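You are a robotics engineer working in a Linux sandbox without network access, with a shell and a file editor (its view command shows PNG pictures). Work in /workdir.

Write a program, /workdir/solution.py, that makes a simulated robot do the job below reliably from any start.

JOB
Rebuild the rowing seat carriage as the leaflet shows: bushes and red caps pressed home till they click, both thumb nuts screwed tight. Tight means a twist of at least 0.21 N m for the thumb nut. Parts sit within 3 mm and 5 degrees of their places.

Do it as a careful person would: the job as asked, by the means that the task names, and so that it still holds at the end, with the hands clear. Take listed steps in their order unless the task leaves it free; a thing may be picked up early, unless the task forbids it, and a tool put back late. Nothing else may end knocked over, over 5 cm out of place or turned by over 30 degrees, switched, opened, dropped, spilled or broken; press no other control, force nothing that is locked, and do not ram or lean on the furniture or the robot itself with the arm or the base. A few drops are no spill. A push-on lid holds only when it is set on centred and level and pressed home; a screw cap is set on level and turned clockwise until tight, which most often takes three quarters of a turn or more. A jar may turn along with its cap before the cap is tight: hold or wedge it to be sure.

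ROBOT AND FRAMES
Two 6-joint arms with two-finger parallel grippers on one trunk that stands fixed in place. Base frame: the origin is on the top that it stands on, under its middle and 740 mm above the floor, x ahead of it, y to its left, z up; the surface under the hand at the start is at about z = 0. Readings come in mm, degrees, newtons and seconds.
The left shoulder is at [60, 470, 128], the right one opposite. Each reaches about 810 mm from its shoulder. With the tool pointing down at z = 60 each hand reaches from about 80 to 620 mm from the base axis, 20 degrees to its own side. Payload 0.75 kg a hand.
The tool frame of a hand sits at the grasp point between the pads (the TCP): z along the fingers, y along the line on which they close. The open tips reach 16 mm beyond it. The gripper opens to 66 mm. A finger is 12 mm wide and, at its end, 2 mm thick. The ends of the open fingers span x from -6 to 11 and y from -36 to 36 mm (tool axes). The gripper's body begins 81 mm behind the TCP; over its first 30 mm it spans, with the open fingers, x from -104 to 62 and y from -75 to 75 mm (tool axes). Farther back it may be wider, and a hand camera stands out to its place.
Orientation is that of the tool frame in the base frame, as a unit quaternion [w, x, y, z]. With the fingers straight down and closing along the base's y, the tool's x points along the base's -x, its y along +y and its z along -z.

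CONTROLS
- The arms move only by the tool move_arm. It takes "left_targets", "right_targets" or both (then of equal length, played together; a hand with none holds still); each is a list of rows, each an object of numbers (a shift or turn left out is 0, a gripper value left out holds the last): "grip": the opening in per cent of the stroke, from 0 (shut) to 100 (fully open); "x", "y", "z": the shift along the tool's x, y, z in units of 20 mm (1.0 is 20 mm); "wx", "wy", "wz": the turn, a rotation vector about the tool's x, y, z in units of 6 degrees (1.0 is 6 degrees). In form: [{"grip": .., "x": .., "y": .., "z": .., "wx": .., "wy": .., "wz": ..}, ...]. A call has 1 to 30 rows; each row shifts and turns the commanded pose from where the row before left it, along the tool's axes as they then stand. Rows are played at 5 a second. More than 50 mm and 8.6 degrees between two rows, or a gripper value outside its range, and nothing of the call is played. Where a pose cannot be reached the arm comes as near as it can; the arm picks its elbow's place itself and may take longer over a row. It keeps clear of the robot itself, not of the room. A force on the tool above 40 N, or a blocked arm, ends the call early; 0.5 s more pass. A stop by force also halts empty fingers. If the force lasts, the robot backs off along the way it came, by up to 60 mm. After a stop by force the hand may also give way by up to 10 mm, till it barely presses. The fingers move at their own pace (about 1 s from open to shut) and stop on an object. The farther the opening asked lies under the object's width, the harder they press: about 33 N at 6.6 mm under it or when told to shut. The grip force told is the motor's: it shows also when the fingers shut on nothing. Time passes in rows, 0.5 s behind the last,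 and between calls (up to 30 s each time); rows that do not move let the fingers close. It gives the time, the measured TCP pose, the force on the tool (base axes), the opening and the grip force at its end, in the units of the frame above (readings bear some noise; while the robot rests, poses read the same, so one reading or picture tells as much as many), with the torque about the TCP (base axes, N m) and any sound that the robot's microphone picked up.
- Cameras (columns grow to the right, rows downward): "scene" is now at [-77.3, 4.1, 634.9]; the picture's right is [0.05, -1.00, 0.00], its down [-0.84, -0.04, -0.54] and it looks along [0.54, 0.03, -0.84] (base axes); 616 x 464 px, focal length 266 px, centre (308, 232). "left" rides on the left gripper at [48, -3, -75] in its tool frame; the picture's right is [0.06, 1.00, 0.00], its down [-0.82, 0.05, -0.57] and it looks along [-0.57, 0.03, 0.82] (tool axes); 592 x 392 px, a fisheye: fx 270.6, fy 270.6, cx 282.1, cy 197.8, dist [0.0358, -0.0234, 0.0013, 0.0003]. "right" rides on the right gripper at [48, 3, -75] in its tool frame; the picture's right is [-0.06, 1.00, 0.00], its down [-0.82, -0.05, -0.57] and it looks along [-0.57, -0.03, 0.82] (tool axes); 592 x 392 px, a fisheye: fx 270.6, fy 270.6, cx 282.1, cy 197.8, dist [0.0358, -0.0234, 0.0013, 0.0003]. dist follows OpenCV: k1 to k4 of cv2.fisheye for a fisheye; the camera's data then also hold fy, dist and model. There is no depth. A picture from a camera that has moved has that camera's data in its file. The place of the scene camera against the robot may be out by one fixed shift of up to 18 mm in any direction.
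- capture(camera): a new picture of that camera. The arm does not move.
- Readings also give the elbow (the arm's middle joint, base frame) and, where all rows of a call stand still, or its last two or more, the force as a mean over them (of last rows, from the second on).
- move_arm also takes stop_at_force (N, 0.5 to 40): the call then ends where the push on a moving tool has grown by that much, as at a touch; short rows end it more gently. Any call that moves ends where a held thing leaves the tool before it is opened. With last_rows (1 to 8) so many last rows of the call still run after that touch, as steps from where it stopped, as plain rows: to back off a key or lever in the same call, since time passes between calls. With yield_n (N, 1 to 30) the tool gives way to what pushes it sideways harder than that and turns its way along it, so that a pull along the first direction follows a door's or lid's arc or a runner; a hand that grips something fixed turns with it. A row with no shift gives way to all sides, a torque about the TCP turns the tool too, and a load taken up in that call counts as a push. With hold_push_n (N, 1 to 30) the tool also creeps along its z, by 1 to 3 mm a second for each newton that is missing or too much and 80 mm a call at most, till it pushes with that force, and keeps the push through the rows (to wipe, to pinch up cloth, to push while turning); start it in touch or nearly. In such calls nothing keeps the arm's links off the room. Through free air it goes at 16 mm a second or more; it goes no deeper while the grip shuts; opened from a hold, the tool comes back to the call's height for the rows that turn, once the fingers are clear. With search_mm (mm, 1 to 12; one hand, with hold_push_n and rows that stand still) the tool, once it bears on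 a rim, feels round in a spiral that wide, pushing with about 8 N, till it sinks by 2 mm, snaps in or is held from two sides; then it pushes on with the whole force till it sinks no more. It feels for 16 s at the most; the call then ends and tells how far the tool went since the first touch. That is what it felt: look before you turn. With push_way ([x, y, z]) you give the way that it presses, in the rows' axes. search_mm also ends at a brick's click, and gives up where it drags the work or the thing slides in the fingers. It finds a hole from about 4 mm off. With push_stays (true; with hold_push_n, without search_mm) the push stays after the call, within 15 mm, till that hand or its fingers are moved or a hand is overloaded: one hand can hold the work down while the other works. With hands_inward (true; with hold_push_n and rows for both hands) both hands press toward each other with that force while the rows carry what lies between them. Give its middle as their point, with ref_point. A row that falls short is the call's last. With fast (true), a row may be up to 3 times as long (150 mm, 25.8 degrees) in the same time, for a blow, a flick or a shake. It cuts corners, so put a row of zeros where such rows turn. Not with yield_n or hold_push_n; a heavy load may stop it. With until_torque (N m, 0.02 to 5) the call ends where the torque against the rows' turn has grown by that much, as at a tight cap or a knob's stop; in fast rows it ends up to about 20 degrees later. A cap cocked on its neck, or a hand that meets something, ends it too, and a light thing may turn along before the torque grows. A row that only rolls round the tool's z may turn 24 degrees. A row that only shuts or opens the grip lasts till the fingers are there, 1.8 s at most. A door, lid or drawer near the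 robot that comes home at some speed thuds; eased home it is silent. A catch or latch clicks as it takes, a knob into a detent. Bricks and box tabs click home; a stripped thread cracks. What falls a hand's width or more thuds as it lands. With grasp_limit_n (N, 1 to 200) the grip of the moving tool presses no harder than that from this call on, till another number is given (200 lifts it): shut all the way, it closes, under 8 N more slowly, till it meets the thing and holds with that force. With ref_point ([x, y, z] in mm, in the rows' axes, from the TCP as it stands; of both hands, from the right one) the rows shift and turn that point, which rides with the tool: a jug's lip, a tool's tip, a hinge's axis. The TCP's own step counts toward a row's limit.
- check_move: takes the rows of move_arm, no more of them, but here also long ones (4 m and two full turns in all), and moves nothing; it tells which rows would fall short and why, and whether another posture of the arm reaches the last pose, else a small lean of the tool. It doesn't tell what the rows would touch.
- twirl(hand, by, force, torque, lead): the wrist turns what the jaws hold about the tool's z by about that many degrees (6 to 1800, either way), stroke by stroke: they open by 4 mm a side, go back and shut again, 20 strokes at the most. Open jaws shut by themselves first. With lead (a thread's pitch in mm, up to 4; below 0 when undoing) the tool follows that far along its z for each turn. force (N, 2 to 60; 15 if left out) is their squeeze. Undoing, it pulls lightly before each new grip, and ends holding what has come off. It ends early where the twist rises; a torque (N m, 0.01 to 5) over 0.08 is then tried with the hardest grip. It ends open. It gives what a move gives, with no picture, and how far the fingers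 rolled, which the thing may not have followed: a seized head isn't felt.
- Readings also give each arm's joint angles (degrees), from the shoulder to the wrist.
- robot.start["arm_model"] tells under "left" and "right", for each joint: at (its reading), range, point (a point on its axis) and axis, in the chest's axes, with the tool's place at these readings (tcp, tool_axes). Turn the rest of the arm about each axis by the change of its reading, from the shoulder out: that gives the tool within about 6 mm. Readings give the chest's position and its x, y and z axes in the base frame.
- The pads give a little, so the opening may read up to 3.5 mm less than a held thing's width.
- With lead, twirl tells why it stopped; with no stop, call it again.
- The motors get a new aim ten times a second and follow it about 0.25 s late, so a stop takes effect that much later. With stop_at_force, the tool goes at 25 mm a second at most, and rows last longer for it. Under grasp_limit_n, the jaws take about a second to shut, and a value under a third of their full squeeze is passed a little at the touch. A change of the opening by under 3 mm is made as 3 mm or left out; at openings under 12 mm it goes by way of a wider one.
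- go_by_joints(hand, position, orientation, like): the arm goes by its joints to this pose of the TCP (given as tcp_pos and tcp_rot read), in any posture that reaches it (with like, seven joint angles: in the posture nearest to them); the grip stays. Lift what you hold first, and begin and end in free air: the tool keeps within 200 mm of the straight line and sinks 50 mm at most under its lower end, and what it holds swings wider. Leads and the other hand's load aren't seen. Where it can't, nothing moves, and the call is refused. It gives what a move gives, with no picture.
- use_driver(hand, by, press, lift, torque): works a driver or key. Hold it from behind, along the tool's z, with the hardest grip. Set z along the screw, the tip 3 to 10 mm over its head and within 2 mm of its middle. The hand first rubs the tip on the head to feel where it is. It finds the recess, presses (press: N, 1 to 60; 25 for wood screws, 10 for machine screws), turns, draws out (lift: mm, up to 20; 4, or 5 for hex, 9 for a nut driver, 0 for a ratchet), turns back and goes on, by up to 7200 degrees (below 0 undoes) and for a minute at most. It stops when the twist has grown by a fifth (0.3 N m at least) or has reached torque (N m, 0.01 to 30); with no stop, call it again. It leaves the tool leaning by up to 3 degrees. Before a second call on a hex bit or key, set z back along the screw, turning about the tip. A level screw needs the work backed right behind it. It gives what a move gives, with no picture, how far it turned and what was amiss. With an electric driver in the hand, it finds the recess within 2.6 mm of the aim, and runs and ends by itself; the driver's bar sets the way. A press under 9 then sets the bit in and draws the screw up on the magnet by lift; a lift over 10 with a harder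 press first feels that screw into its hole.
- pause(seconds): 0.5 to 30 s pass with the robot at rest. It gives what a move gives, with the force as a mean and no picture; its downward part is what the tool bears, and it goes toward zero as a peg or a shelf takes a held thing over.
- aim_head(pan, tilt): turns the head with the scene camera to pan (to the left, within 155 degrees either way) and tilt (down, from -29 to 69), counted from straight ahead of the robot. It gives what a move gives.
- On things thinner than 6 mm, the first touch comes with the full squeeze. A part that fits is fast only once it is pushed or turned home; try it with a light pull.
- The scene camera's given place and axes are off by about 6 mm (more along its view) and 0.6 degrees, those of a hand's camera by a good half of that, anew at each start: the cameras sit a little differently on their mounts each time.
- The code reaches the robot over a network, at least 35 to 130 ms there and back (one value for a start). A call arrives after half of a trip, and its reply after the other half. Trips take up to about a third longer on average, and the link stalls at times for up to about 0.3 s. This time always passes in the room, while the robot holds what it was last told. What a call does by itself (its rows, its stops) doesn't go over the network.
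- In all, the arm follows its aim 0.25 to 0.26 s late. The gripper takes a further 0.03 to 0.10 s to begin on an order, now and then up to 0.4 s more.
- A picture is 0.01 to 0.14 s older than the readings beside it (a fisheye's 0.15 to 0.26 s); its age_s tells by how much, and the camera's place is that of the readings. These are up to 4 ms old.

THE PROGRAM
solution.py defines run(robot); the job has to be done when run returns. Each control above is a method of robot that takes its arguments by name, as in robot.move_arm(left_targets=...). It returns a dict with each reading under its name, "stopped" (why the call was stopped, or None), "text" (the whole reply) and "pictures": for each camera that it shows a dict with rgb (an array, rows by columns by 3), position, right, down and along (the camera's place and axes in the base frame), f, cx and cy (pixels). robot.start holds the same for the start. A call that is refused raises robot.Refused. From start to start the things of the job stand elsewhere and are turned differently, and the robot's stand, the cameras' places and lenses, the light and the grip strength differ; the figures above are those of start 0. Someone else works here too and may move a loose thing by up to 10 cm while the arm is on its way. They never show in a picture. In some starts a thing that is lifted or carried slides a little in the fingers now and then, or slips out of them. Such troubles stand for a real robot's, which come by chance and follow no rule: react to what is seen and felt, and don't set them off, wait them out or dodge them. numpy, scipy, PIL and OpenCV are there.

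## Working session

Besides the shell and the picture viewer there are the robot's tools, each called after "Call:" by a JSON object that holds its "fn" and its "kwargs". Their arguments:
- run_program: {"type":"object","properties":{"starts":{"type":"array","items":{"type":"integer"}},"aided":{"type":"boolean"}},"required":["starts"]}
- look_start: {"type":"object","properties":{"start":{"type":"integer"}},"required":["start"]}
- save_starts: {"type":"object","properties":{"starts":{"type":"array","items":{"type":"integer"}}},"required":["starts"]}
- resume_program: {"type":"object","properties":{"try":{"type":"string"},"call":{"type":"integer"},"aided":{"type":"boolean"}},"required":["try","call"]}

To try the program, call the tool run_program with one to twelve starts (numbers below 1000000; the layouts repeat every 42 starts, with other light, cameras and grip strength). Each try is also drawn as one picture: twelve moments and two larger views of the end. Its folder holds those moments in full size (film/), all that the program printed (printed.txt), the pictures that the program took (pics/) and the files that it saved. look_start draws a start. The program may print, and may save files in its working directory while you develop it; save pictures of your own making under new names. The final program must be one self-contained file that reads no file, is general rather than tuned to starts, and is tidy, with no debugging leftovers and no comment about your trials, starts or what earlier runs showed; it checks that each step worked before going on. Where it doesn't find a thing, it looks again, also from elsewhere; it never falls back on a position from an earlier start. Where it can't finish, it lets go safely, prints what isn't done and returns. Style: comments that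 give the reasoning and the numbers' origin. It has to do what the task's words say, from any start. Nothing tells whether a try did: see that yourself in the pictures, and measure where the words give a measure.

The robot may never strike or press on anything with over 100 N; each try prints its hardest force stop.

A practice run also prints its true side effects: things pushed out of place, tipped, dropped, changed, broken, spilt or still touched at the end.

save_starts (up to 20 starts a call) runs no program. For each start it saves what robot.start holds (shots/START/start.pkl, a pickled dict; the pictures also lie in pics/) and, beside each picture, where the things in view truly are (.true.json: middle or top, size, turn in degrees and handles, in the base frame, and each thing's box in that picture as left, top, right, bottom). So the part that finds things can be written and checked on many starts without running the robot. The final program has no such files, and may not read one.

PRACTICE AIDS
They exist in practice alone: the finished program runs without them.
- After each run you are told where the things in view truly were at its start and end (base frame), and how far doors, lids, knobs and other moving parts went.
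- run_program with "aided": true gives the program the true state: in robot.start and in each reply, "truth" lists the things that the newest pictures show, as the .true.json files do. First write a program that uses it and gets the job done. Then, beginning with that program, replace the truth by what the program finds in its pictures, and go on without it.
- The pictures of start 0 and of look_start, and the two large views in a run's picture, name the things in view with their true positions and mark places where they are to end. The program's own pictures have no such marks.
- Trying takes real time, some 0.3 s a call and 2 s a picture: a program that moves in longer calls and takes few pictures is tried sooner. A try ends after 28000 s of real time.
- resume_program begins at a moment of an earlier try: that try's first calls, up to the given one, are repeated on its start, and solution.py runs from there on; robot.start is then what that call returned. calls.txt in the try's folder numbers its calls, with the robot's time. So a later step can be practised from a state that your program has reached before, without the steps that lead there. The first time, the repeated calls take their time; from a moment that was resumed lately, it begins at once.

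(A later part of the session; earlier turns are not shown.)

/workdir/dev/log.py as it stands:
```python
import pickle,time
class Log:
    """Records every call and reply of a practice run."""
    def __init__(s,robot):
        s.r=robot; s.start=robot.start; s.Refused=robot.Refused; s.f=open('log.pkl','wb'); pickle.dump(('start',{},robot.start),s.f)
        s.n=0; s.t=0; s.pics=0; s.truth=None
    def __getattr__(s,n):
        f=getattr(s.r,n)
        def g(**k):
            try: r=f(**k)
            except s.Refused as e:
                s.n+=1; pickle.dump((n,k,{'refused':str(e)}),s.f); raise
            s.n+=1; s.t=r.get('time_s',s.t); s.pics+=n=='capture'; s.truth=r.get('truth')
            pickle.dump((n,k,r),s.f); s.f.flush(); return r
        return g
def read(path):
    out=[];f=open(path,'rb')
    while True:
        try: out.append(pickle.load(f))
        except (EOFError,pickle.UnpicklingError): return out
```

```bash
cd /workdir && cat src/30_arm.py
```

```text
# ------------------------------------------------------------------ the gripper

STROKE = 66.0
TIP = 16.4      # the fingertips' reach beyond the TCP
PAD_X = 2.5     # the middle of a fingertip's width, along the tool's x

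# Sections through a finger, measured in the hand cameras' pictures: z, the span in x,
# and how far its inner and outer face lie outside half the opening.
FINGER = np.array([[TIP, -2, 8, 0, 2.5], [-25, -17, 18, 4, 20], [-44, -25, 26, 6, 27],
                   [-58, -27, 25, 7, 28], [-81, -22, 22, 7, 28]])


def finger_corners(width, side):
    return np.array([[x, side * (width / 2 + y), z]
                     for z, *spans in FINGER for x in spans[:2] for y in spans[2:]])


@cache
def gripper_points(width):
    """Points on the fingers and the gripper's body, dense enough that no pin or flange fits between them."""
    points = []
    for z in np.arange(TIP, -71, -7.5):
        x0, x1, inner, outer = (np.interp(-z, -FINGER[:, 0], FINGER[:, column]) for column in range(1, 5))
        points += [[x, side * (width / 2 + y), z] for side in (-1, 1)
                   for x in np.linspace(x0, x1, int((x1 - x0) / 13) + 2)
                   for y in np.linspace(inner, outer, int((outer - inner) / 13) + 2)]
    # The rail's face and back, the two cameras' faces and backs, and the wrist.
    for grid in ((range(-24, 25, 8), np.linspace(-75, 75, 19), [-71]), ((-24, 24), range(-75, 76, 25), (-90, -111)),
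                 (range(38, 63, 8), np.linspace(-15, 15, 5), [-67]), ((38, 62), (-15, 15), [-100]),
                 (range(-104, -53, 10), range(-35, 36, 10), [-88]), ((-104, -80, -55), (-35, 0, 35), [-135]),
                 ((-40, 40), (-40, 40), (-160, -220))):
        points += product(*grid)
    return np.array(points, float)


def leaning(yaw, tilt=0.0):
    """Tool axes for fingers that point down, tilted toward the heading yaw, and close across it."""
    return turn(Z * yaw) @ turn(Y * (180 - tilt))


def finger_edges(width):
    """The sharp edges of both fingers that stand out against the table in the hand's camera."""
    edges = []
    for side in (-1, 1):
        near, far, root, back, knuckle = (
            [x, side * (width / 2 + y), z] for x, y, z in
            [(7.69, -0.1, 16.44), (-1.94, -0.14, 16.44), (-24.95, 6.27, -46.7),
             (7.69, 2.32, 16.44), (14.81, 17.33, -18.8)])
        edges += [straight(near, far, -side * Y, 1.8), straight(far, root, -side * Y),
                  straight(back, knuckle, X + side * Y, 2.8)]
    return joined(edges)


def nominal_mount(hand):
    """Pose of a hand's camera in the tool frame: the stated one, with its usual decimals."""
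    side = 1 if hand == "right" else -1
    axes = np.array([[-0.0597 * side, 0.9982, -0.0002 * side], [-0.8168, -0.0489 * side, -0.5748],
                     [-0.5738, -0.0342 * side, 0.8183]]).T
    return pose([48, 2.9 * side, -74.7], Rotation.from_matrix(axes).as_matrix())


# ------------------------------------------------------------------ the arms

def read_pose(reading, hand):
    w, x, y, z = reading[hand + "_tcp_rot"]
    return pose(reading[hand + "_tcp_pos"], Rotation.from_quat([x, y, z, w]).as_matrix())


class Chain:
    """Kinematics of one arm, elbow up.

    Its angles: azimuth, the upper arm's lean from the vertical, elbow, forearm
    roll, wrist pitch, tool roll.
    """

    NEAR = 90.0     # the wrist keeps this far from the shoulder's upright axis, where the azimuth would flip

    def __init__(self, start, hand):
        model = {key: np.array(value, float) for key, value in start["arm_model"][hand].items()}
        real = model["range"][:, 1] > model["range"][:, 0]
        points, axes = model["point"][real] + start["chest position"], model["axis"][real]
        tcp = model["tcp"] + start["chest position"]
        self.shoulder = points[1]
        self.upper, self.fore, self.hand = length(np.diff([*points[[1, 2, 4]], tcp], axis=0))
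        angles = self.angles(pose(tcp, model["tool_axes"].T))
        across = turn(Z * angles[0]) @ Y
        own_axes = [Z, across, across, points[4] - points[2], across, tcp - points[4]]
        signs = np.sign((axes * own_axes).sum(1))
        ends = angles[:, None] + signs[:, None] * (model["range"][real] - model["at"][real, None])
        self.low, self.high = ends.min(1), ends.max(1)
        # Stay clear of the stretched elbow and the straight wrist, where small moves need large turns,
        # and leave the tool some roll for corrections.
        self.low[2], self.low[4] = 17, 12
        self.low[5], self.high[5] = -166, 166

    def links(self, angles):
        """The elbow's and the wrist's place, and the tool's axes."""
        forearm = turn(Z * angles[0]) @ turn(Y * (angles[1] + angles[2]))
        elbow = self.shoulder + self.upper * (forearm @ turn(-Y * angles[2]))[:, 2]
        return (elbow, elbow + self.fore * forearm[:, 2],
                forearm @ turn(Z * angles[3]) @ turn(Y * angles[4]) @ turn(Z * angles[5]))

    def pose(self, angles):
        _, wrist, axes = self.links(angles)
        return pose(wrist + self.hand * axes[:, 2], axes)

    def angles(self, tool):
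        """The angles for a pose; out of reach, the arm is stretched toward it."""
        wrist = tool[:3, 3] - self.hand * tool[:3, 2] - self.shoulder
        cosine = (wrist @ wrist - self.upper ** 2 - self.fore ** 2) / (2 * self.upper * self.fore)
        elbow = np.arccos(np.clip(cosine, -1, 1))
        lean = (np.arctan2(length(wrist[:2]), wrist[2])
                - np.arctan2(self.fore * np.sin(elbow), self.upper + self.fore * np.cos(elbow)))
        azimuth, lean, elbow = heading(wrist), np.degrees(lean), np.degrees(elbow)
        rest = (turn(Z * azimuth) @ turn(Y * (lean + elbow))).T @ tool[:3, :3]
        return np.array([azimuth, lean, elbow, heading(rest[:2, 2]), off_upright(rest[:, 2]),
                         heading([-rest[2, 0], rest[2, 1]])])

    def drawn_in(self, tool):
        """The level shift along the arm that brings a pose within reach."""
        wrist = tool[:3, 3] - self.hand * tool[:3, 2] - self.shoulder
        reach = (self.upper + self.fore) * np.cos(np.radians(self.low[2] / 2 + 1.5))
        out, farthest = length(wrist[:2]), np.sqrt(max(reach ** 2 - wrist[2] ** 2, 200 ** 2))
        return unit(wrist * [1, 1, 0]) * (np.clip(out, self.NEAR + 15, farthest) - out)

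    def slack(self, angles):
        """The least distance of any joint from the end of its range, with 4 mm of the wrist's way as a degree."""
        out = np.sin(np.radians(np.cumsum(angles[1:3]))) @ [self.upper, self.fore]
        return min(*(angles - self.low), *(self.high - angles), (out - self.NEAR) / 4)

    def levers(self, angles):
        """The tool's level distance from the shoulder and the elbow, in 500 and 300 mm."""
        upper, fore, hand = np.sin(np.radians(np.cumsum(angles[[1, 2, 4]]))) * [self.upper, self.fore, self.hand]
        return np.array([(upper + fore + hand) / 500, (fore + hand) / 300])


class Belief:
    """One Gaussian belief about the frame's place and about the errors of arms and cameras."""

    # The spread of each quantity before anything is seen, from the robot's description.
    SHARED = {"frame": [30, 30, 8], "scene": [9, 9, 11, 0.6, 0.6, 0.6]}
    PER_ARM = {"joints": [1.5, 2, 2, 2.5, 2.5, 2.5], "base": [3, 3, 3, 0.2, 0.2, 0], "sag": [0.5, 0.5],
               "play": [0.1] * 6, "mount": [2.7, 2.1, 3.5, 0.3, 0.3, 0.3], "drift": [0.6] * 3 + [0.2] * 3}

    def __init__(self):
        spreads = dict(self.SHARED)
        spreads.update({(hand, name): spread for hand in ("left", "right") for name, spread in self.PER_ARM.items()})
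        ends = np.cumsum([len(spread) for spread in spreads.values()])
        self.at = {key: slice(end - len(spread), end) for (key, spread), end in zip(spreads.items(), ends)}
        self.spread = np.concatenate(list(spreads.values())).astype(float)
        self.mean, self.cov = np.zeros(ends[-1]), np.diag(self.spread ** 2)

    def forget(self, key, kept):
        """Let a quantity fade back toward its prior."""
        at = self.at[key]
        self.mean[at] *= kept
        self.cov[at] *= kept
        self.cov[:, at] *= kept
        self.cov[at, at] += np.diag((1 - kept ** 2) * self.spread[at] ** 2)

    def loosen(self, key, spread):
        self.cov[self.at[key], self.at[key]] += np.diag(np.square(spread))

    def frame(self, state=None):
        x, y, yaw = (self.mean if state is None else state)[self.at["frame"]]
        return pose([x, y, 0], turn(Z * yaw))


class Arm:
    """One arm: where its tool truly is, and how to bring it somewhere despite sag and friction."""

    # A joint comes to rest short of its command by about this much friction, and gravity
    # adds this much at the shoulder and the elbow for each unit of Chain.levers.
    FRICTION = np.array([0.3, 0.72, 0.45, 0.16, 0.09, 0.25])
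    SAG = np.array([1.3, 0.48])
    LEAST = np.array([0.04, 0.12, 0.04, 0.03, 0.03, 0.1])   # smaller moves of a joint are left out
    LEAN = 1.3          # how far the tool may lean so that a large joint need not move

    def __init__(self, robot, hand, belief):
        self.robot, self.hand, self.belief = robot, hand, belief
        self.chain, self.mount0 = Chain(robot.start, hand), nominal_mount(hand)
        self.stated_mount = invert(read_pose(robot.start, hand)) @ View(robot.start["pictures"][hand]).pose
        self.reading = robot.start
        self.clicked = False                    # whether a click was heard since this was last cleared
        self.angles = self.chain.angles(read_pose(robot.start, hand))
        self.command = read_pose(robot.start, hand)     # the commanded pose, which rows are relative to,
        self.sure = False                               # and whether it is known exactly
        self.way = np.zeros(6)                  # the way in which each joint moved last
        # Each joint's lag as (offset, friction), refined from where its moves end.
        self.lag = np.c_[np.zeros(6), self.FRICTION]
        self.lag_cov = np.array([np.diag([0.15 ** 2, (0.3 * band) ** 2]) for band in self.FRICTION])
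        self.bias = np.zeros((2, 6))            # what is left of the lag in the present posture, for either way
        self.barred = []                        # tool poses at which the robot would not go on
        self.load = None                        # the Part in the fingers, in the tool's axes

    @property
    def width(self):
        return self.reading[self.hand + "_width"]

    @property
    def twist(self):
        """The torque with which the tool turns its load clockwise."""
        return -read_pose(self.reading, self.hand)[:3, 2] @ self.reading[self.hand + "_torque"]

    @property
    def focus(self):
        """The point of the tool that has to be exact: the held part's underside, or else the fingertips."""
        return TIP * Z if self.load is None else self.load.place[:3, 3]

    def tool(self, angles=None, state=None):
        """The tool's true pose when the joints read these angles."""
        angles = self.angles if angles is None else angles
        state = self.belief.mean if state is None else state
        joints, base, sag, play, drift = (state[self.belief.at[self.hand, name]]
                                          for name in ("joints", "base", "sag", "play", "drift"))
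        true = angles + joints + play * self.way
        true[1:3] += sag * self.chain.levers(angles)
        foot = pose(self.chain.shoulder)
        return nudge(nudge(foot, base) @ invert(foot) @ self.chain.pose(true), drift)

    def mount(self, state=None):
        return nudge(self.mount0, (self.belief.mean if state is None else state)[self.belief.at[self.hand, "mount"]])

    def camera(self, state=None):
        return self.tool(state=state) @ self.mount(state)

    def solve(self, goal, rounds=4):
        """The joint readings at which the tool truly has this pose."""
        angles = self.chain.angles(goal)
        for _ in range(rounds):
            angles = self.chain.angles(goal @ invert(self.tool(angles)) @ self.chain.pose(angles))
        return angles

    def note(self, reading):
        angles = self.chain.angles(read_pose(reading, self.hand))
        change = angles - self.angles
        # What the model leaves unexplained changes over some 20 degrees of the large joints.
        self.belief.forget((self.hand, "drift"), 0.97 * np.exp(-length(change / [20, 20, 20, 40, 40, 90])))
        self.reading, self.angles = reading, angles
        self.clicked |= bool(re.search(r"heard:.*(snap|click)", reading["text"]))

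    def dragging(self, angles):
        """The way and strength of each joint's friction. The shoulder's grows with its load."""
        return self.way * [1, self.chain.levers(angles)[0], 1, 1, 1, 1]

    def trailing(self, angles):
        """How far the joints come to rest beyond their commands."""
        lag = np.where(self.way > 0, *self.bias) + self.lag[:, 0] - self.dragging(angles) * self.lag[:, 1]
        lag[1:3] += self.SAG * self.chain.levers(angles) * (1 if self.load is None else self.load.kind.burden)
        return lag

    def jump(self, angles):
        """Go by the joints, which also makes the commanded pose known."""
        self.way = np.where(abs(angles - self.angles) > 0.7, np.sign(angles - self.angles), 0)
        self.bias[:] = 0
        goal = self.chain.pose(angles - self.trailing(angles))
        x, y, z, w = Rotation.from_matrix(goal[:3, :3]).as_quat()
        try:
            self.note(self.robot.go_by_joints(hand=self.hand, position=goal[:3, 3].tolist(), orientation=[w, x, y, z],
                                              like=list(self.reading[self.hand + "_joint angles"])))
            self.command, self.sure = goal, not self.reading["stopped"]
        except self.robot.Refused:
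            say("   jump refused", angles)  #DEV
            self.sure = False

    def lose_command(self):
        """After a stop or a push of its own, the robot commands about what holds the arm where it is."""
        self.way, self.bias = np.zeros(6), np.zeros((2, 6))
        self.command, self.sure = self.chain.pose(self.angles - self.trailing(self.angles)), False

    def rows_to(self, goal):
        """Rows that take the command to this pose; a row may hold 50 mm and 8.6 degrees."""
        step = step_to(goal, self.command)
        count = int(max(length(step[:3]) / 49, length(step[3:]) / 8.4)) + 1
        rows = []
        for _ in range(count):
            own = (step.reshape(2, 3) / count) @ self.command[:3, :3] / [[20], [6]]
            rows.append(dict(zip(("x", "y", "z", "wx", "wy", "wz"), own.ravel().tolist())))
            self.command = nudge(self.command, step / count)
        return rows

    def play(self, rows, **options):
        """Send rows, 30 at a time; True if all were played."""
        for first in range(0, len(rows), 30):
            self.note(self.robot.move_arm(**{self.hand + "_targets": rows[first:first + 30]}, **options))
            if "out of reach" in self.reading["text"]:
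                self.lose_command()
                # A single row is the last of its call anyway.
                if len(rows) > 1:
                    self.barred.append(self.tool())
                    raise Trouble("the arm is in its own way")
            if self.reading["stopped"] or "hold_push_n" in options:
                self.lose_command()
            if self.reading["stopped"]:
                return False
        return True

    def follow(self, path, opening=None, **options):
        """Move the joints through these readings, one a row, and let them settle. True if nothing stopped them."""
        rows, line, at = [], [self.command], self.angles
        aim = self.chain.angles(self.command)
        for angles in path:
            moves = abs(angles - at) > self.LEAST
            self.way, at = np.where(moves, np.sign(angles - at), self.way), np.where(moves, angles, at)
            aim = np.where(moves, at - self.trailing(at), aim)
            rows += self.rows_to(self.chain.pose(aim))
            line += [nudge(line[-1], t * step_to(self.command, line[-1])) for t in np.linspace(0.2, 1, 5)]
        rows.append({})
        if opening is not None:
            rows[0]["grip"] = float(np.clip(100 * opening / STROKE, 0, 100))
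        way = self.way
        played = self.play(rows, **options)
        if not played and "row's line" in self.reading["stopped"]:
            # After a touch the command goes back along its line until the tool barely presses.
            self.way = way
            barely = self.chain.pose(self.angles - self.trailing(self.angles))
            self.command = min(line, key=lambda command: length(command[:3, 3] - barely[:3, 3]))
        return played

    def learn_lag(self, before, wanted):
        """Kalman update of each joint's lag from where it came to rest after a clear move through free air."""
        for joint in np.flatnonzero(((wanted - before) * self.way > 1) & (wanted[2] > 35)):
            effect = np.array([1, -self.dragging(wanted)[joint]])
            gain = self.lag_cov[joint] @ effect
            gain /= effect @ gain + (0.1 + 0.25 * self.FRICTION[joint]) ** 2
            self.lag[joint] += gain * np.clip(self.angles[joint] - wanted[joint], -0.5, 0.5)
            self.lag_cov[joint] += 0.02 ** 2 * np.diag([1, 0.2]) - np.outer(gain, effect @ self.lag_cov[joint])

    def swing(self, stations, **options):
        """Move through joint readings, evenly in between, with a soft start and stop."""
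        stations = np.array([self.angles, *stations])
        self.bias[:] = 0
        cost = [0.0]
        for a, b in zip(stations, stations[1:]):
            shift = length(np.diff([self.chain.pose(a + t * (b - a))[:3, 3] for t in (0, 0.5, 1)], axis=0)).sum()
            spin = length(step_to(self.chain.pose(b), self.chain.pose(a))[3:])
            cost.append(cost[-1] + max(shift / 40, spin / 7.5, abs(b - a).max() / 7.5, 1e-3))
        times = np.linspace(0, 1, int(cost[-1]) + 4)[1:]
        done = np.cumsum(np.minimum(np.minimum(np.arange(len(times)), np.arange(len(times))[::-1]) + 0.5, 2))
        path = np.array([np.interp(done / done[-1] * cost[-1], cost, joint) for joint in stations.T]).T
        played = self.follow(path, **options)
        if played and self.sure:
            self.learn_lag(path[-4:][0], path[-1])
        return played

    def spared(self, angles, last, leans):
        """Readings that put the focus where these do, but leave azimuth and elbow as they last were.

        The large joints stick and then slip by some millimetres; the wrist does not. It makes up for them
        as long as that leans the tool by no more than the given degrees.
        """
        moves = slopes(lambda angles: self.chain.pose(angles) @ pose(self.focus), angles)
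        kept, large, others = [0, 1, 2, 5], [0, 2], [1, 3, 4, 5]
        changes = np.eye(6)[:, large]
        changes[others] = -np.linalg.lstsq(moves[np.ix_(kept, others)], moves[np.ix_(kept, large)])[0]
        most = leans / np.maximum(length((moves[3:] @ changes).T), abs(changes).max(0) / 3)
        return angles + changes @ np.clip((last - angles)[large], -most, most)

    def slide(self, goal, pace=15.0, leans=(LEAN, LEAN), **options):
        """Move the tool straight to a true pose, at most pace mm a row. True if nothing stopped it."""
        here, path = self.tool(), [self.angles]
        step = step_to(goal, here)
        count = int(max(length(step[:3]) / pace, length(step[3:]) / 5)) + 2
        done = np.cumsum(np.r_[np.ones(count - 1), 0.4])
        for t in done / done[-1]:
            path.append(self.spared(self.solve(nudge(here, step * t)), path[-1], np.array(leans)))
        played = self.follow(path[1:], **options)
        if played:
            # What a large joint misses is mostly friction, and holds for that way alone. What the wrist
            # misses is partly sag, and tells nothing when it may touch something.
            telling = np.array([self.way > 0, self.way < 0], float)
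            telling[:, 3:] = np.maximum(telling[:, 3:], 0.4) * ("stop_at_force" not in options)
            moved = abs(path[-1] - path[0]) > self.LEAST
            self.bias += telling * moved * np.clip(0.7 * (self.angles - path[-1]), -1, 1)
        return played

    def roll(self, by, pace=24.0, **options):
        """Turn the last joint alone, by at most pace degrees a row. True if nothing stopped it."""
        count = int(abs(by) / pace) + 1
        self.command, self.way[5] = self.command @ pose(axes=turn(Z * by)), np.sign(by)
        return self.play([{"wz": by / count / 6}] * count, **options)

    def picture(self):
        """A view from this hand's camera, with the fingers marked as hiding the room."""
        view = View(self.robot.capture(camera=self.hand)["pictures"][self.hand])
        # The arm creeps on a little after a move; the picture tells the readings that go with it.
        self.angles = self.chain.angles(view.pose @ invert(self.stated_mount))
        view.pose = self.camera()
        for side in (-1, 1):
            corners = finger_corners(self.width, side)[:-4]
            between = (corners[:, None] + corners[None]) / 2
            pixels = view.pixels(carry(invert(self.mount()), between.reshape(-1, 3)))
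            # The fingers' roots and the gripper's body fill the picture's lower corners.
            view.cover(np.vstack([pixels, view.centre + [side * 300, 200], [pixels[pixels[:, 1].argmax(), 0], 400]]))
        return view

    def find_fingers(self, picture):
        """Learn how the camera sits on the hand from the fingers in its picture."""
        view, edges, belief = View(picture), finger_edges(self.width), self.belief

        def place_of(state):
            return invert(self.mount(state))

        dark = -np.log(view.rgb.mean(-1) + 25)
        start = search_edges(view, edges, place_of, belief.mean, belief.cov, dark, (5, 4, 3, 2))
        fit = fit_edges(view, lambda _: edges, place_of, belief.mean, belief.cov, (4, 3, 2, 1.5), to_lighter, start)
        if fit.share > 0.6:
            belief.mean, belief.cov = fit.state, fit.cov
        return fit.share > 0.6
```

```bash
cd /workdir && sed -n 290,336p src/70_job.py; cat dev/t55.py; cd dev; python3 t55.py 027_start56 713 736 | cut -c1-420; python3 t55.py 027_start62 529 550 | cut -c1-420
```

```text
    """The leaflet's steps, each done with the right hand, which alone reaches all four pins."""

    PRESS = 38.0        # just under the force at which the robot ends a move
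    TWIST = 0.38        # 0.21 N m are asked for; the wrist's friction adds 0.06 to the reading, and its noise 0.04
    THREAD = 1700.0     # the degrees from the start of a nut's thread to its seat

    def on_pin(self, step, height, yaw=0.0):
        return self.belief.frame() @ pose([step.pin.x, step.pin.y, height], turn(Z * yaw))

    def holding_at(self, step, height, yaw):
        """The tool pose in which the held part is on its pin at this height."""
        return self.on_pin(step, height, yaw) @ invert(self.right.load.place)

    def tips_at(self, step, height, yaw):
        """The tool pose in which the fingertips straddle a pin at this height."""
        return self.on_pin(step, height, yaw) @ pose([PAD_X, 0, TIP], leaning(0))

    def best_yaw(self, step, tool_at, opening, tried=()):
        """The turn about a pin at which the gripper has room and its camera sees the frame.

        tool_at(yaw) is the lowest pose; tried lists the headings from which it has not worked.
        """
        hand, points = self.right, gripper_points(round(opening))
        inward = heading(self.belief.frame()[:3, 3] - self.on_pin(step, 0)[:3, 3])

        def cost(yaw):
            tool = tool_at(yaw)
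            facing = heading(-tool[:3, 0])
            again = sum(abs(wrap(facing - other)) < 40 for other in tried)
            # A nut needs enough roll ahead of it to take its thread before it is first let go.
            wound = max(hand.chain.angles(tool)[5] + 30, 0) / 50 if step.kind is NUT and hand.load else 0
            return (hand.awkwardness(tool, points, step.pin, (0, 25, step.pin.top - step.seat + 20))
                    + abs(wrap(facing - inward)) / 150 + 2 * again + wound)

        return min(range(0, 360, 15), key=cost)

    def aim(self, step):
        """Bring the held part to just above its pin. Gives its turn about the pin."""
        hand, top = self.right, step.pin.top
        if step.kind is PLATE:
            # The plate hides what is under it, so the look is taken with it held off to one side.
            yaw, aside = 0, -80 * self.belief.frame()[:3, 0]
        else:
            yaw = self.best_yaw(step, lambda yaw: self.holding_at(step, step.seat, yaw), hand.width + 11, self.tried)
            aside = 0
        hand.travel(hand.nearest(shifted(self.holding_at(step, top + 22, yaw), aside)))
        self.tried.append(heading(-hand.tool()[:3, 0]))
from replay import *
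run,lo,hi=sys.argv[1],int(sys.argv[2]),int(sys.argv[3])
L=read(f'/workdir/runs/{run}/log.pkl')
for i in range(lo,hi+1):
    n,k,r=L[i]; h='left' if 'left_targets' in k or k.get('hand')=='left' or k.get('camera')=='left' else 'right'
    rows=k.get(h+'_targets',[])
    print(i,n,{a:b for a,b in k.items() if 'targets' not in a and a not in('like','orientation')},len(rows),np.array([[w.get(a,0)*s for a,s in zip(('x','y','z','wx','wy','wz'),(20,20,20,6,6,6))] for w in rows[:2]]).round(1).tolist())
    if h+'_tcp_pos' in r: print('    ',r[h+'_tcp_pos'],r[h+'_joint angles'],r[h+'_force'],r[h+'_width'],(r['stopped'] or '')[:200],[l[:250] for l in r['text'].splitlines() if 'reach' in l or 'heard' in l])
713 move_arm {} 4 [[0.2, -2.0, 7.2, 0.5, -0.4, -0.1], [-0.1, -0.5, 5.7, 0.1, -0.4, -0.2]]
     [280.1, -111.8, 131.7] [58.2, 13.3, 0.0, 91.2, 0.5, 74.7, 8.4] [1.4, 0.7, 1.1] 17.2  []
714 move_arm {'stop_at_force': 6} 5 [[0.3, -0.2, 5.2, 0.1, 0.8, -0.0], [-0.1, -0.1, 4.3, 0.1, 0.5, -0.0]]
     [279.3, -110.6, 117.9] [58.4, 15.0, 0.0, 91.5, 0.4, 74.1, 8.2] [0.2, 1.3, 0.9] 17.2  []
715 move_arm {'stop_at_force': 38.0} 8 [[-2.2, 0.1, 3.8, 0.0, -0.1, -0.0], [-0.2, -0.2, 4.5, 0.1, 0.5, 0.6]]
     [279.5, -109.2, 112.5] [58.5, 15.0, 0.0, 92.5, 0.3, 72.2, 8.5] [-6.7, -9.1, 35.9] 16.8  []
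716 move_arm {} 1 [[0, 0, 0, 0, 0, 0]]
     [279.8, -109.8, 113.2] [58.5, 14.9, 0.0, 92.5, 0.3, 72.4, 8.5] [-0.6, -1.1, 0.9] 29.0  []
717 move_arm {} 5 [[8.9, -1.5, -36.0, -0.3, -2.0, 0.0], [-13.6, 2.1, -25.0, -0.4, -2.8, 0.0]]
     [281.6, -110.5, 149.3] [58.4, 12.5, 0.0, 88.9, 0.0, 77.2, 8.7] [-0.3, 0.2, -2.1] 29.0  []
718 capture {'camera': 'right'} 0 []
719 move_arm {} 4 [[0.6, -1.0, -0.2, -0.3, 0.3, 1.3], [-0.8, 0.1, -4.3, -0.4, 0.1, 3.2]]
     [281.2, -110.1, 155.4] [58.1, 12.5, 0.0, 87.7, 0.7, 78.6, 13.7] [0.3, -0.6, -2.5] 5.6  []
720 move_arm {} 4 [[3.8, -2.5, 11.9, 0.5, 0.4, -0.1], [0.0, -0.3, 4.7, -0.1, -0.6, -0.0]]
     [282.6, -111.1, 141.3] [58.1, 12.3, 0.0, 90.7, 0.2, 74.8, 13.7] [1.9, 3.5, -0.3] 5.6  []
721 move_arm {} 3 [[0.2, 1.1, -0.0, -0.3, 0.1, -0.0], [0.1, 0.3, -0.0, -0.1, 0.0, 0.0]]
     [281.6, -109.8, 141.6] [58.1, 12.3, 0.0, 90.7, 0.8, 74.6, 13.5] [1.3, 2.9, 1.6] 5.6  []
722 move_arm {'stop_at_force': 38.0} 10 [[0.3, -0.3, 13.4, 0.4, 1.8, 0.0], [0.1, -0.1, 4.6, 0.1, 0.6, 0.0]]
     [282.5, -110.5, 130.7] [57.9, 12.8, 0.0, 92.1, 0.8, 72.8, 13.1] [-0.1, -1.4, 0.6] 5.6 stopped in row 10 (right hand): the force on the tool changed by as much as was asked; the commanded pose now lies on the row's line, as far along as the tool got []
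723 move_arm {'stop_at_force': 38.0} 8 [[-5.5, 2.0, -2.1, -0.6, -1.8, 0.1], [0.1, 0.0, 4.5, 0.1, 0.5, 0.0]]
     [286.2, -104.5, 129.6] [57.9, 12.8, 0.0, 92.5, 0.9, 70.2, 13.1] [-3.9, -6.4, 29.7] 5.6  []
724 move_arm {'stop_at_force': 38.0} 8 [[-0.8, 0.1, -11.7, -0.3, -1.6, -0.1], [1.2, -0.3, 4.2, 0.2, 0.8, 0.0]]
     [286.1, -104.7, 129.6] [57.8, 12.3, 0.0, 93.1, 1.0, 69.3, 13.1] [-4.6, -7.4, 36.5] 5.6  []
725 move_arm {} 5 [[-1.3, 0.9, -27.4, -1.0, -4.0, -0.1], [-3.2, 1.3, -27.2, -1.0, -4.0, -0.1]]
     [285.7, -107.0, 161.8] [57.7, 8.3, 0.0, 92.6, 0.9, 70.2, 13.0] [-0.1, -0.3, -1.2] 5.6  []
726 move_arm {} 1 [[0, 0, 0, 0, 0, 0]]
     [286.0, -107.2, 164.4] [57.8, 8.3, 0.0, 92.2, 0.7, 70.8, 13.1] [-0.5, -0.4, -1.1] 66.0  []
727 capture {'camera': 'right'} 0 []
728 go_by_joints {'hand': 'right', 'position': [287.1694876622453, -106.11539955491749, 176.01712616476337]} 0 []
     [286.3, -106.5, 164.8] [57.8, 8.3, 0.0, 92.2, 0.7, 70.6, 13.1] [1.9, 2.4, 0.7] 66.0  []
729 move_arm {} 5 [[-2.4, 0.5, 3.1, 0.2, 0.9, -0.0], [3.2, 2.0, 3.2, 0.7, 2.8, -0.0]]
     [282.7, -110.6, 158.1] [57.9, 12.3, 0.0, 87.5, 0.7, 78.8, 13.4] [-0.6, -2.7, -1.3] 5.6  []
730 move_arm {} 5 [[4.1, 0.3, 8.9, -0.2, 0.6, 0.1], [0.2, 0.0, 5.0, -0.1, -0.3, 0.0]]
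     [280.2, -109.7, 140.9] [58.0, 12.4, 0.0, 90.6, 1.2, 74.9, 13.2] [1.0, 0.5, 1.9] 5.6  []
731 move_arm {} 3 [[-0.3, -1.5, -0.0, 0.4, -0.1, 0.5], [-0.3, -0.5, -0.0, 0.1, -0.1, -0.0]]
     [282.0, -110.3, 140.1] [58.0, 12.5, 0.0, 90.7, 0.6, 74.6, 13.3] [0.3, -0.2, 0.3] 5.6  []
732 move_arm {'stop_at_force': 38.0} 10 [[0.1, -0.1, 5.6, 0.2, 0.7, 0.0], [-0.3, 0.0, 4.5, 0.1, 0.5, 0.0]]
     [282.8, -110.2, 130.6] [58.1, 13.1, 0.0, 91.7, 0.3, 73.1, 13.8] [-0.3, -0.8, 1.7] 5.3 stopped in row 10 (right hand): the force on the tool changed by as much as was asked; the commanded pose now lies on the row's line, as far along as the tool got []
733 move_arm {'stop_at_force': 38.0} 8 [[-0.0, 0.0, -0.9, -0.0, -0.1, -0.0], [-4.5, 1.6, 4.4, -0.3, -0.7, 0.0]]
     [286.0, -104.8, 129.7] [58.1, 12.8, 0.0, 92.4, 0.4, 70.4, 13.8] [-4.3, -7.3, 30.2] 5.6  []
734 move_arm {'stop_at_force': 38.0} 8 [[-0.6, 0.3, -11.7, -0.4, -1.5, -0.0], [1.2, -0.2, 4.2, 0.2, 0.8, 0.0]]
     [285.9, -104.9, 129.6] [58.0, 12.6, 0.0, 92.7, 0.6, 70.1, 13.5] [-5.4, -7.8, 33.4] 5.6  []
735 move_arm {} 5 [[-5.1, 1.6, -32.3, -1.1, -4.6, -0.1], [-7.7, 2.2, -31.8, -1.1, -4.6, -0.1]]
     [285.4, -104.6, 163.9] [58.0, 9.1, 0.0, 91.1, 0.8, 71.9, 13.2] [0.7, -0.4, -1.5] 5.6  []
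736 move_arm {} 1 [[0, 0, 0, 0, 0, 0]]
     [286.2, -105.4, 165.0] [58.0, 9.0, 0.0, 91.0, 0.4, 72.0, 13.3] [0.2, -0.2, -0.8] 65.7  []
529 move_arm {} 3 [[0.0, 0.4, -0.0, -0.1, 0.0, 0.8], [0.0, 0.2, -0.0, -0.0, 0.0, 0.1]]
     [285.6, -49.3, 127.1] [61.7, 25.2, 0.0, 73.8, 0.3, 81.1, 95.0] [3.0, 4.3, -0.2] 17.0  []
530 move_arm {'stop_at_force': 6} 5 [[-0.0, 0.3, 14.3, 1.6, -0.1, 0.0], [0.0, 0.2, 4.0, 0.4, -0.0, 0.0]]
     [284.0, -48.7, 114.0] [61.9, 26.7, 0.0, 73.9, 0.3, 81.0, 95.1] [-0.5, -1.6, 0.0] 17.0  []
531 move_arm {'stop_at_force': 38.0} 8 [[-0.3, -0.2, 4.3, 0.5, -0.1, -0.0], [-0.2, 0.4, 4.5, 0.4, -0.1, -0.0]]
     [284.8, -48.3, 111.0] [61.9, 26.4, 0.0, 75.0, 0.2, 79.5, 95.1] [-4.6, -8.0, 26.1] 17.0  []
532 move_arm {} 1 [[0, 0, 0, 0, 0, 0]]
     [287.1, -45.0, 108.2] [61.9, 26.7, 0.0, 75.1, 0.0, 78.1, 95.1] [-0.7, -1.9, 22.2] 29.2  ['heard: snap']
533 move_arm {} 5 [[-0.4, -2.9, -41.6, -4.1, 0.3, 0.0], [0.7, 9.0, -22.2, -2.4, 0.2, 0.0]]
     [286.4, -44.9, 147.4] [62.0, 24.2, 0.0, 71.6, 0.0, 82.5, 94.8] [0.5, 0.3, -0.7] 29.0  []
534 capture {'camera': 'right'} 0 []
535 move_arm {} 5 [[0.1, 1.3, 10.7, 1.6, -0.2, 1.6], [1.2, -2.0, -1.3, 1.1, -0.4, 3.1]]
     [285.2, -47.2, 152.8] [62.2, 25.7, 0.0, 68.2, -0.7, 87.3, 104.0] [-1.7, -4.3, -0.9] 6.0  []
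536 move_arm {} 5 [[-1.2, -3.6, -2.9, -0.9, 0.1, -0.0], [-0.4, -0.4, 5.0, -0.2, -0.1, -0.0]]
     [285.0, -50.0, 138.0] [62.2, 25.0, 0.0, 72.1, -1.0, 83.4, 104.1] [1.5, 3.5, -0.5] 6.0  []
537 move_arm {} 3 [[-0.1, 0.1, -0.0, -0.0, -0.0, -0.0], [0.1, 0.2, -0.0, -0.1, 0.0, -0.0]]
     [285.1, -49.7, 138.0] [62.2, 25.0, 0.0, 72.1, -1.0, 83.3, 104.1] [1.5, 3.5, 0.3] 6.0  []
538 move_arm {'stop_at_force': 38.0} 10 [[0.4, 0.0, 16.0, 1.9, -0.5, -0.0], [0.1, 0.2, 4.7, 0.5, -0.1, -0.0]]
     [286.6, -49.7, 125.6] [62.2, 25.4, 0.0, 73.8, -1.3, 81.1, 104.1] [-3.7, -8.6, 31.7] 7.8  []
539 move_arm {'stop_at_force': 38.0} 8 [[0.4, 0.0, -10.5, -1.2, 0.5, 0.1], [-0.9, -4.4, 4.2, 1.7, -0.4, -0.0]]
     [286.2, -49.9, 125.6] [62.2, 25.3, 0.0, 74.0, -1.2, 81.0, 104.1] [0.8, -1.1, 4.7] 6.5 stopped in row 8 (right hand): the force on the tool passed its limit at 42 N (the readings are from after the stop); the commanded pose is now the measured one []
540 move_arm {} 4 [[0.0, -1.1, -18.4, -1.9, 0.7, 0.1], [0.5, 2.5, -15.1, -0.6, 0.2, 0.0]]
     [285.2, -49.7, 153.3] [62.2, 23.5, 0.0, 71.6, -1.0, 83.8, 104.1] [-0.1, 0.1, -2.3] 8.0  []
541 move_arm {} 1 [[0, 0, 0, 0, 0, 0]]
     [285.6, -50.2, 155.3] [62.2, 23.4, 0.0, 71.3, -1.1, 84.1, 104.0] [-0.2, -0.5, -1.4] 66.0  []
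542 capture {'camera': 'right'} 0 []
543 go_by_joints {'hand': 'right', 'position': [287.2451225088895, -48.25210255745617, 168.899122092939]} 0 []
     [285.7, -50.7, 155.5] [62.2, 23.4, 0.0, 71.3, -1.2, 84.3, 104.0] [-1.4, -0.8, -1.3] 66.0  []
544 move_arm {} 4 [[1.0, 1.2, 4.4, 0.8, -0.0, 0.0], [-1.8, 0.9, 2.9, 1.4, -0.0, -0.0]]
     [284.9, -48.8, 152.4] [62.1, 25.3, 0.0, 68.9, -0.6, 86.9, 103.8] [-1.3, -2.7, -1.3] 5.5  []
545 move_arm {} 5 [[-1.5, -3.6, 11.7, 0.8, -0.4, -0.0], [-0.1, 0.0, 5.3, -0.1, -0.0, -0.0]]
     [284.9, -51.9, 136.8] [62.0, 24.7, 0.0, 72.9, -0.7, 83.1, 103.7] [2.1, 4.6, 1.1] 5.5  []
546 move_arm {} 3 [[2.0, 1.2, -0.0, -0.3, 0.6, 0.1], [0.4, 0.6, -0.0, -0.2, 0.1, 0.0]]
     [285.4, -49.7, 136.2] [62.0, 24.6, 0.0, 73.0, -0.5, 82.2, 103.7] [2.3, 4.4, 0.7] 5.5  []
547 move_arm {'stop_at_force': 38.0} 10 [[0.0, -0.0, 13.0, 1.5, -0.4, -0.0], [0.1, 0.5, 4.6, 0.4, -0.1, -0.0]]
     [286.2, -48.9, 125.6] [61.8, 25.8, 0.0, 73.3, -0.1, 81.7, 103.5] [-4.9, -8.9, 28.7] 7.0  []
548 move_arm {'stop_at_force': 38.0} 8 [[-0.0, 0.1, -6.6, -0.8, 0.2, 0.0], [1.4, -0.4, 4.3, 0.6, 0.3, 0.1]]
     [285.8, -49.0, 125.6] [61.7, 25.7, 0.0, 73.4, 0.4, 81.6, 103.4] [-0.1, 1.2, 4.6] 6.0 stopped in row 8 (right hand): the force on the tool passed its limit at 40 N (the readings are from after the stop); the commanded pose is now the measured one []
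549 move_arm {} 4 [[-0.8, -1.0, -18.4, -2.0, 0.3, -0.0], [0.5, 2.5, -15.1, -0.6, 0.1, -0.0]]
     [285.8, -50.1, 152.0] [61.7, 24.0, 0.0, 71.0, 0.1, 84.6, 103.4] [-0.1, 0.7, -1.9] 5.5  []
550 move_arm {} 1 [[0, 0, 0, 0, 0, 0]]
     [285.9, -50.4, 154.9] [61.7, 23.7, 0.0, 71.0, 0.1, 84.7, 103.4] [0.3, -0.1, -0.6] 66.0  []
```

```bash
cd /workdir/dev; cat tr.py; python3 tr.py 027_start56 "push cap" 670 740 | cut -c1-200; python3 tr.py 027_start62 "push cap" 520 572 | cut -c1-200; python3 - <<'E'
from replay import *
for run in ('027_start56','027_start62'):
    L=read(f'/workdir/runs/{run}/log.pkl')
    for i,(n,k,r) in enumerate(L):
        if isinstance(r,dict) and 'heard' in r.get('text',''):
            print(run,i,[l for l in r['text'].splitlines() if 'heard' in l])
E
```

```text
import sys
from log import read
# tr.py RUN NAME: true track of the things of that name, whenever it changes
L=read(f'/workdir/runs/{sys.argv[1]}/log.pkl'); last=None; seen=set()
lo,hi=(int(a) for a in sys.argv[3:5]) if len(sys.argv)>3 else (0,1e9)
for i,(n,k,r) in enumerate(L):
    T=r.get('truth')
    if not T or not lo<=i<=hi: continue
    T=T if isinstance(T,list) else T
    if i==0 and len(sys.argv)>5: print(T)
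    def things(T):
        if isinstance(T,dict): return [t for v in T.values() for t in things(v)] if 'name' not in T else [T]
        if isinstance(T,list): return [t for v in T for t in things(v)]
        return []
    for t in things(T):
        if sys.argv[2] in t['name']:
            key=(tuple(round(c/4) for c in t['centre']),round(t['tilt']/10))
            if key not in seen: seen.add(key); print(i,n,t['name'],t['centre'],'tilt',t['tilt'],'yaw',t['yaw'],t['foot_top_z'])
670 move_arm push cap [434.0, -205.0, 8.0] tilt 0 yaw -59.0 [0.0, 16.0]
670 move_arm push cap [108.0, -32.0, 8.0] tilt 0 yaw -65.0 [0.0, 16.0]
685 move_arm push cap [107.0, -33.0, 33.0] tilt 1 yaw -65.0 [25.0, 41.0]
687 move_arm push cap [282.0, -43.0, 136.0] tilt 1 yaw -126.0 [128.0, 144.0]
689 move_arm push cap [281.0, -42.0, 116.0] tilt 1 yaw -126.0 [108.0, 124.0]
691 move_arm push cap [281.0, -44.0, 118.0] tilt 1 yaw -126.0 [109.0, 126.0]
692 move_arm push cap [281.0, -42.0, 119.0] tilt 2 yaw -126.0 [110.0, 127.0]
693 move_arm push cap [281.0, -42.0, 112.0] tilt 1 yaw -126.0 [103.0, 120.0]
695 move_arm push cap [281.0, -43.0, 104.0] tilt 1 yaw -126.0 [96.0, 113.0]
708 move_arm push cap [434.0, -206.0, 8.0] tilt 0 yaw -59.0 [0.0, 16.0]
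709 move_arm push cap [433.0, -205.0, 32.0] tilt 1 yaw -59.0 [24.0, 40.0]
711 move_arm push cap [280.0, -115.0, 135.0] tilt 1 yaw -14.0 [126.0, 143.0]
713 move_arm push cap [281.0, -116.0, 120.0] tilt 1 yaw -14.0 [112.0, 129.0]
714 move_arm push cap [280.0, -116.0, 107.0] tilt 1 yaw -13.0 [99.0, 115.0]
715 move_arm push cap [280.0, -115.0, 104.0] tilt 1 yaw -11.0 [96.0, 112.0]
723 move_arm push cap [281.0, -115.0, 104.0] tilt 7 yaw -16.0 [94.0, 113.0]
520 capture push cap [308.0, -271.0, 8.0] tilt 0 yaw 114.0 [0.0, 16.0]
520 capture push cap [183.0, -115.0, 8.0] tilt 0 yaw 67.0 [0.0, 16.0]
524 move_arm push cap [309.0, -269.0, 35.0] tilt 2 yaw 114.0 [27.0, 44.0]
526 move_arm push cap [279.0, -44.0, 132.0] tilt 0 yaw 54.0 [124.0, 140.0]
528 move_arm push cap [281.0, -44.0, 119.0] tilt 1 yaw 54.0 [111.0, 127.0]
530 move_arm push cap [280.0, -44.0, 106.0] tilt 0 yaw 54.0 [98.0, 114.0]
560 move_arm push cap [183.0, -116.0, 35.0] tilt 1 yaw 67.0 [27.0, 43.0]
562 move_arm push cap [280.0, -120.0, 133.0] tilt 2 yaw -24.0 [125.0, 142.0]
564 move_arm push cap [281.0, -119.0, 119.0] tilt 1 yaw -24.0 [111.0, 127.0]
566 move_arm push cap [280.0, -116.0, 105.0] tilt 1 yaw -24.0 [97.0, 113.0]
027_start56 230 ['heard: snap']
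027_start56 277 ['heard: snap']
027_start56 696 ['heard: snap']
027_start62 192 ['heard: snap']
027_start62 221 ['heard: snap']
027_start62 532 ['heard: snap']
027_start62 567 ['heard: snap']
```

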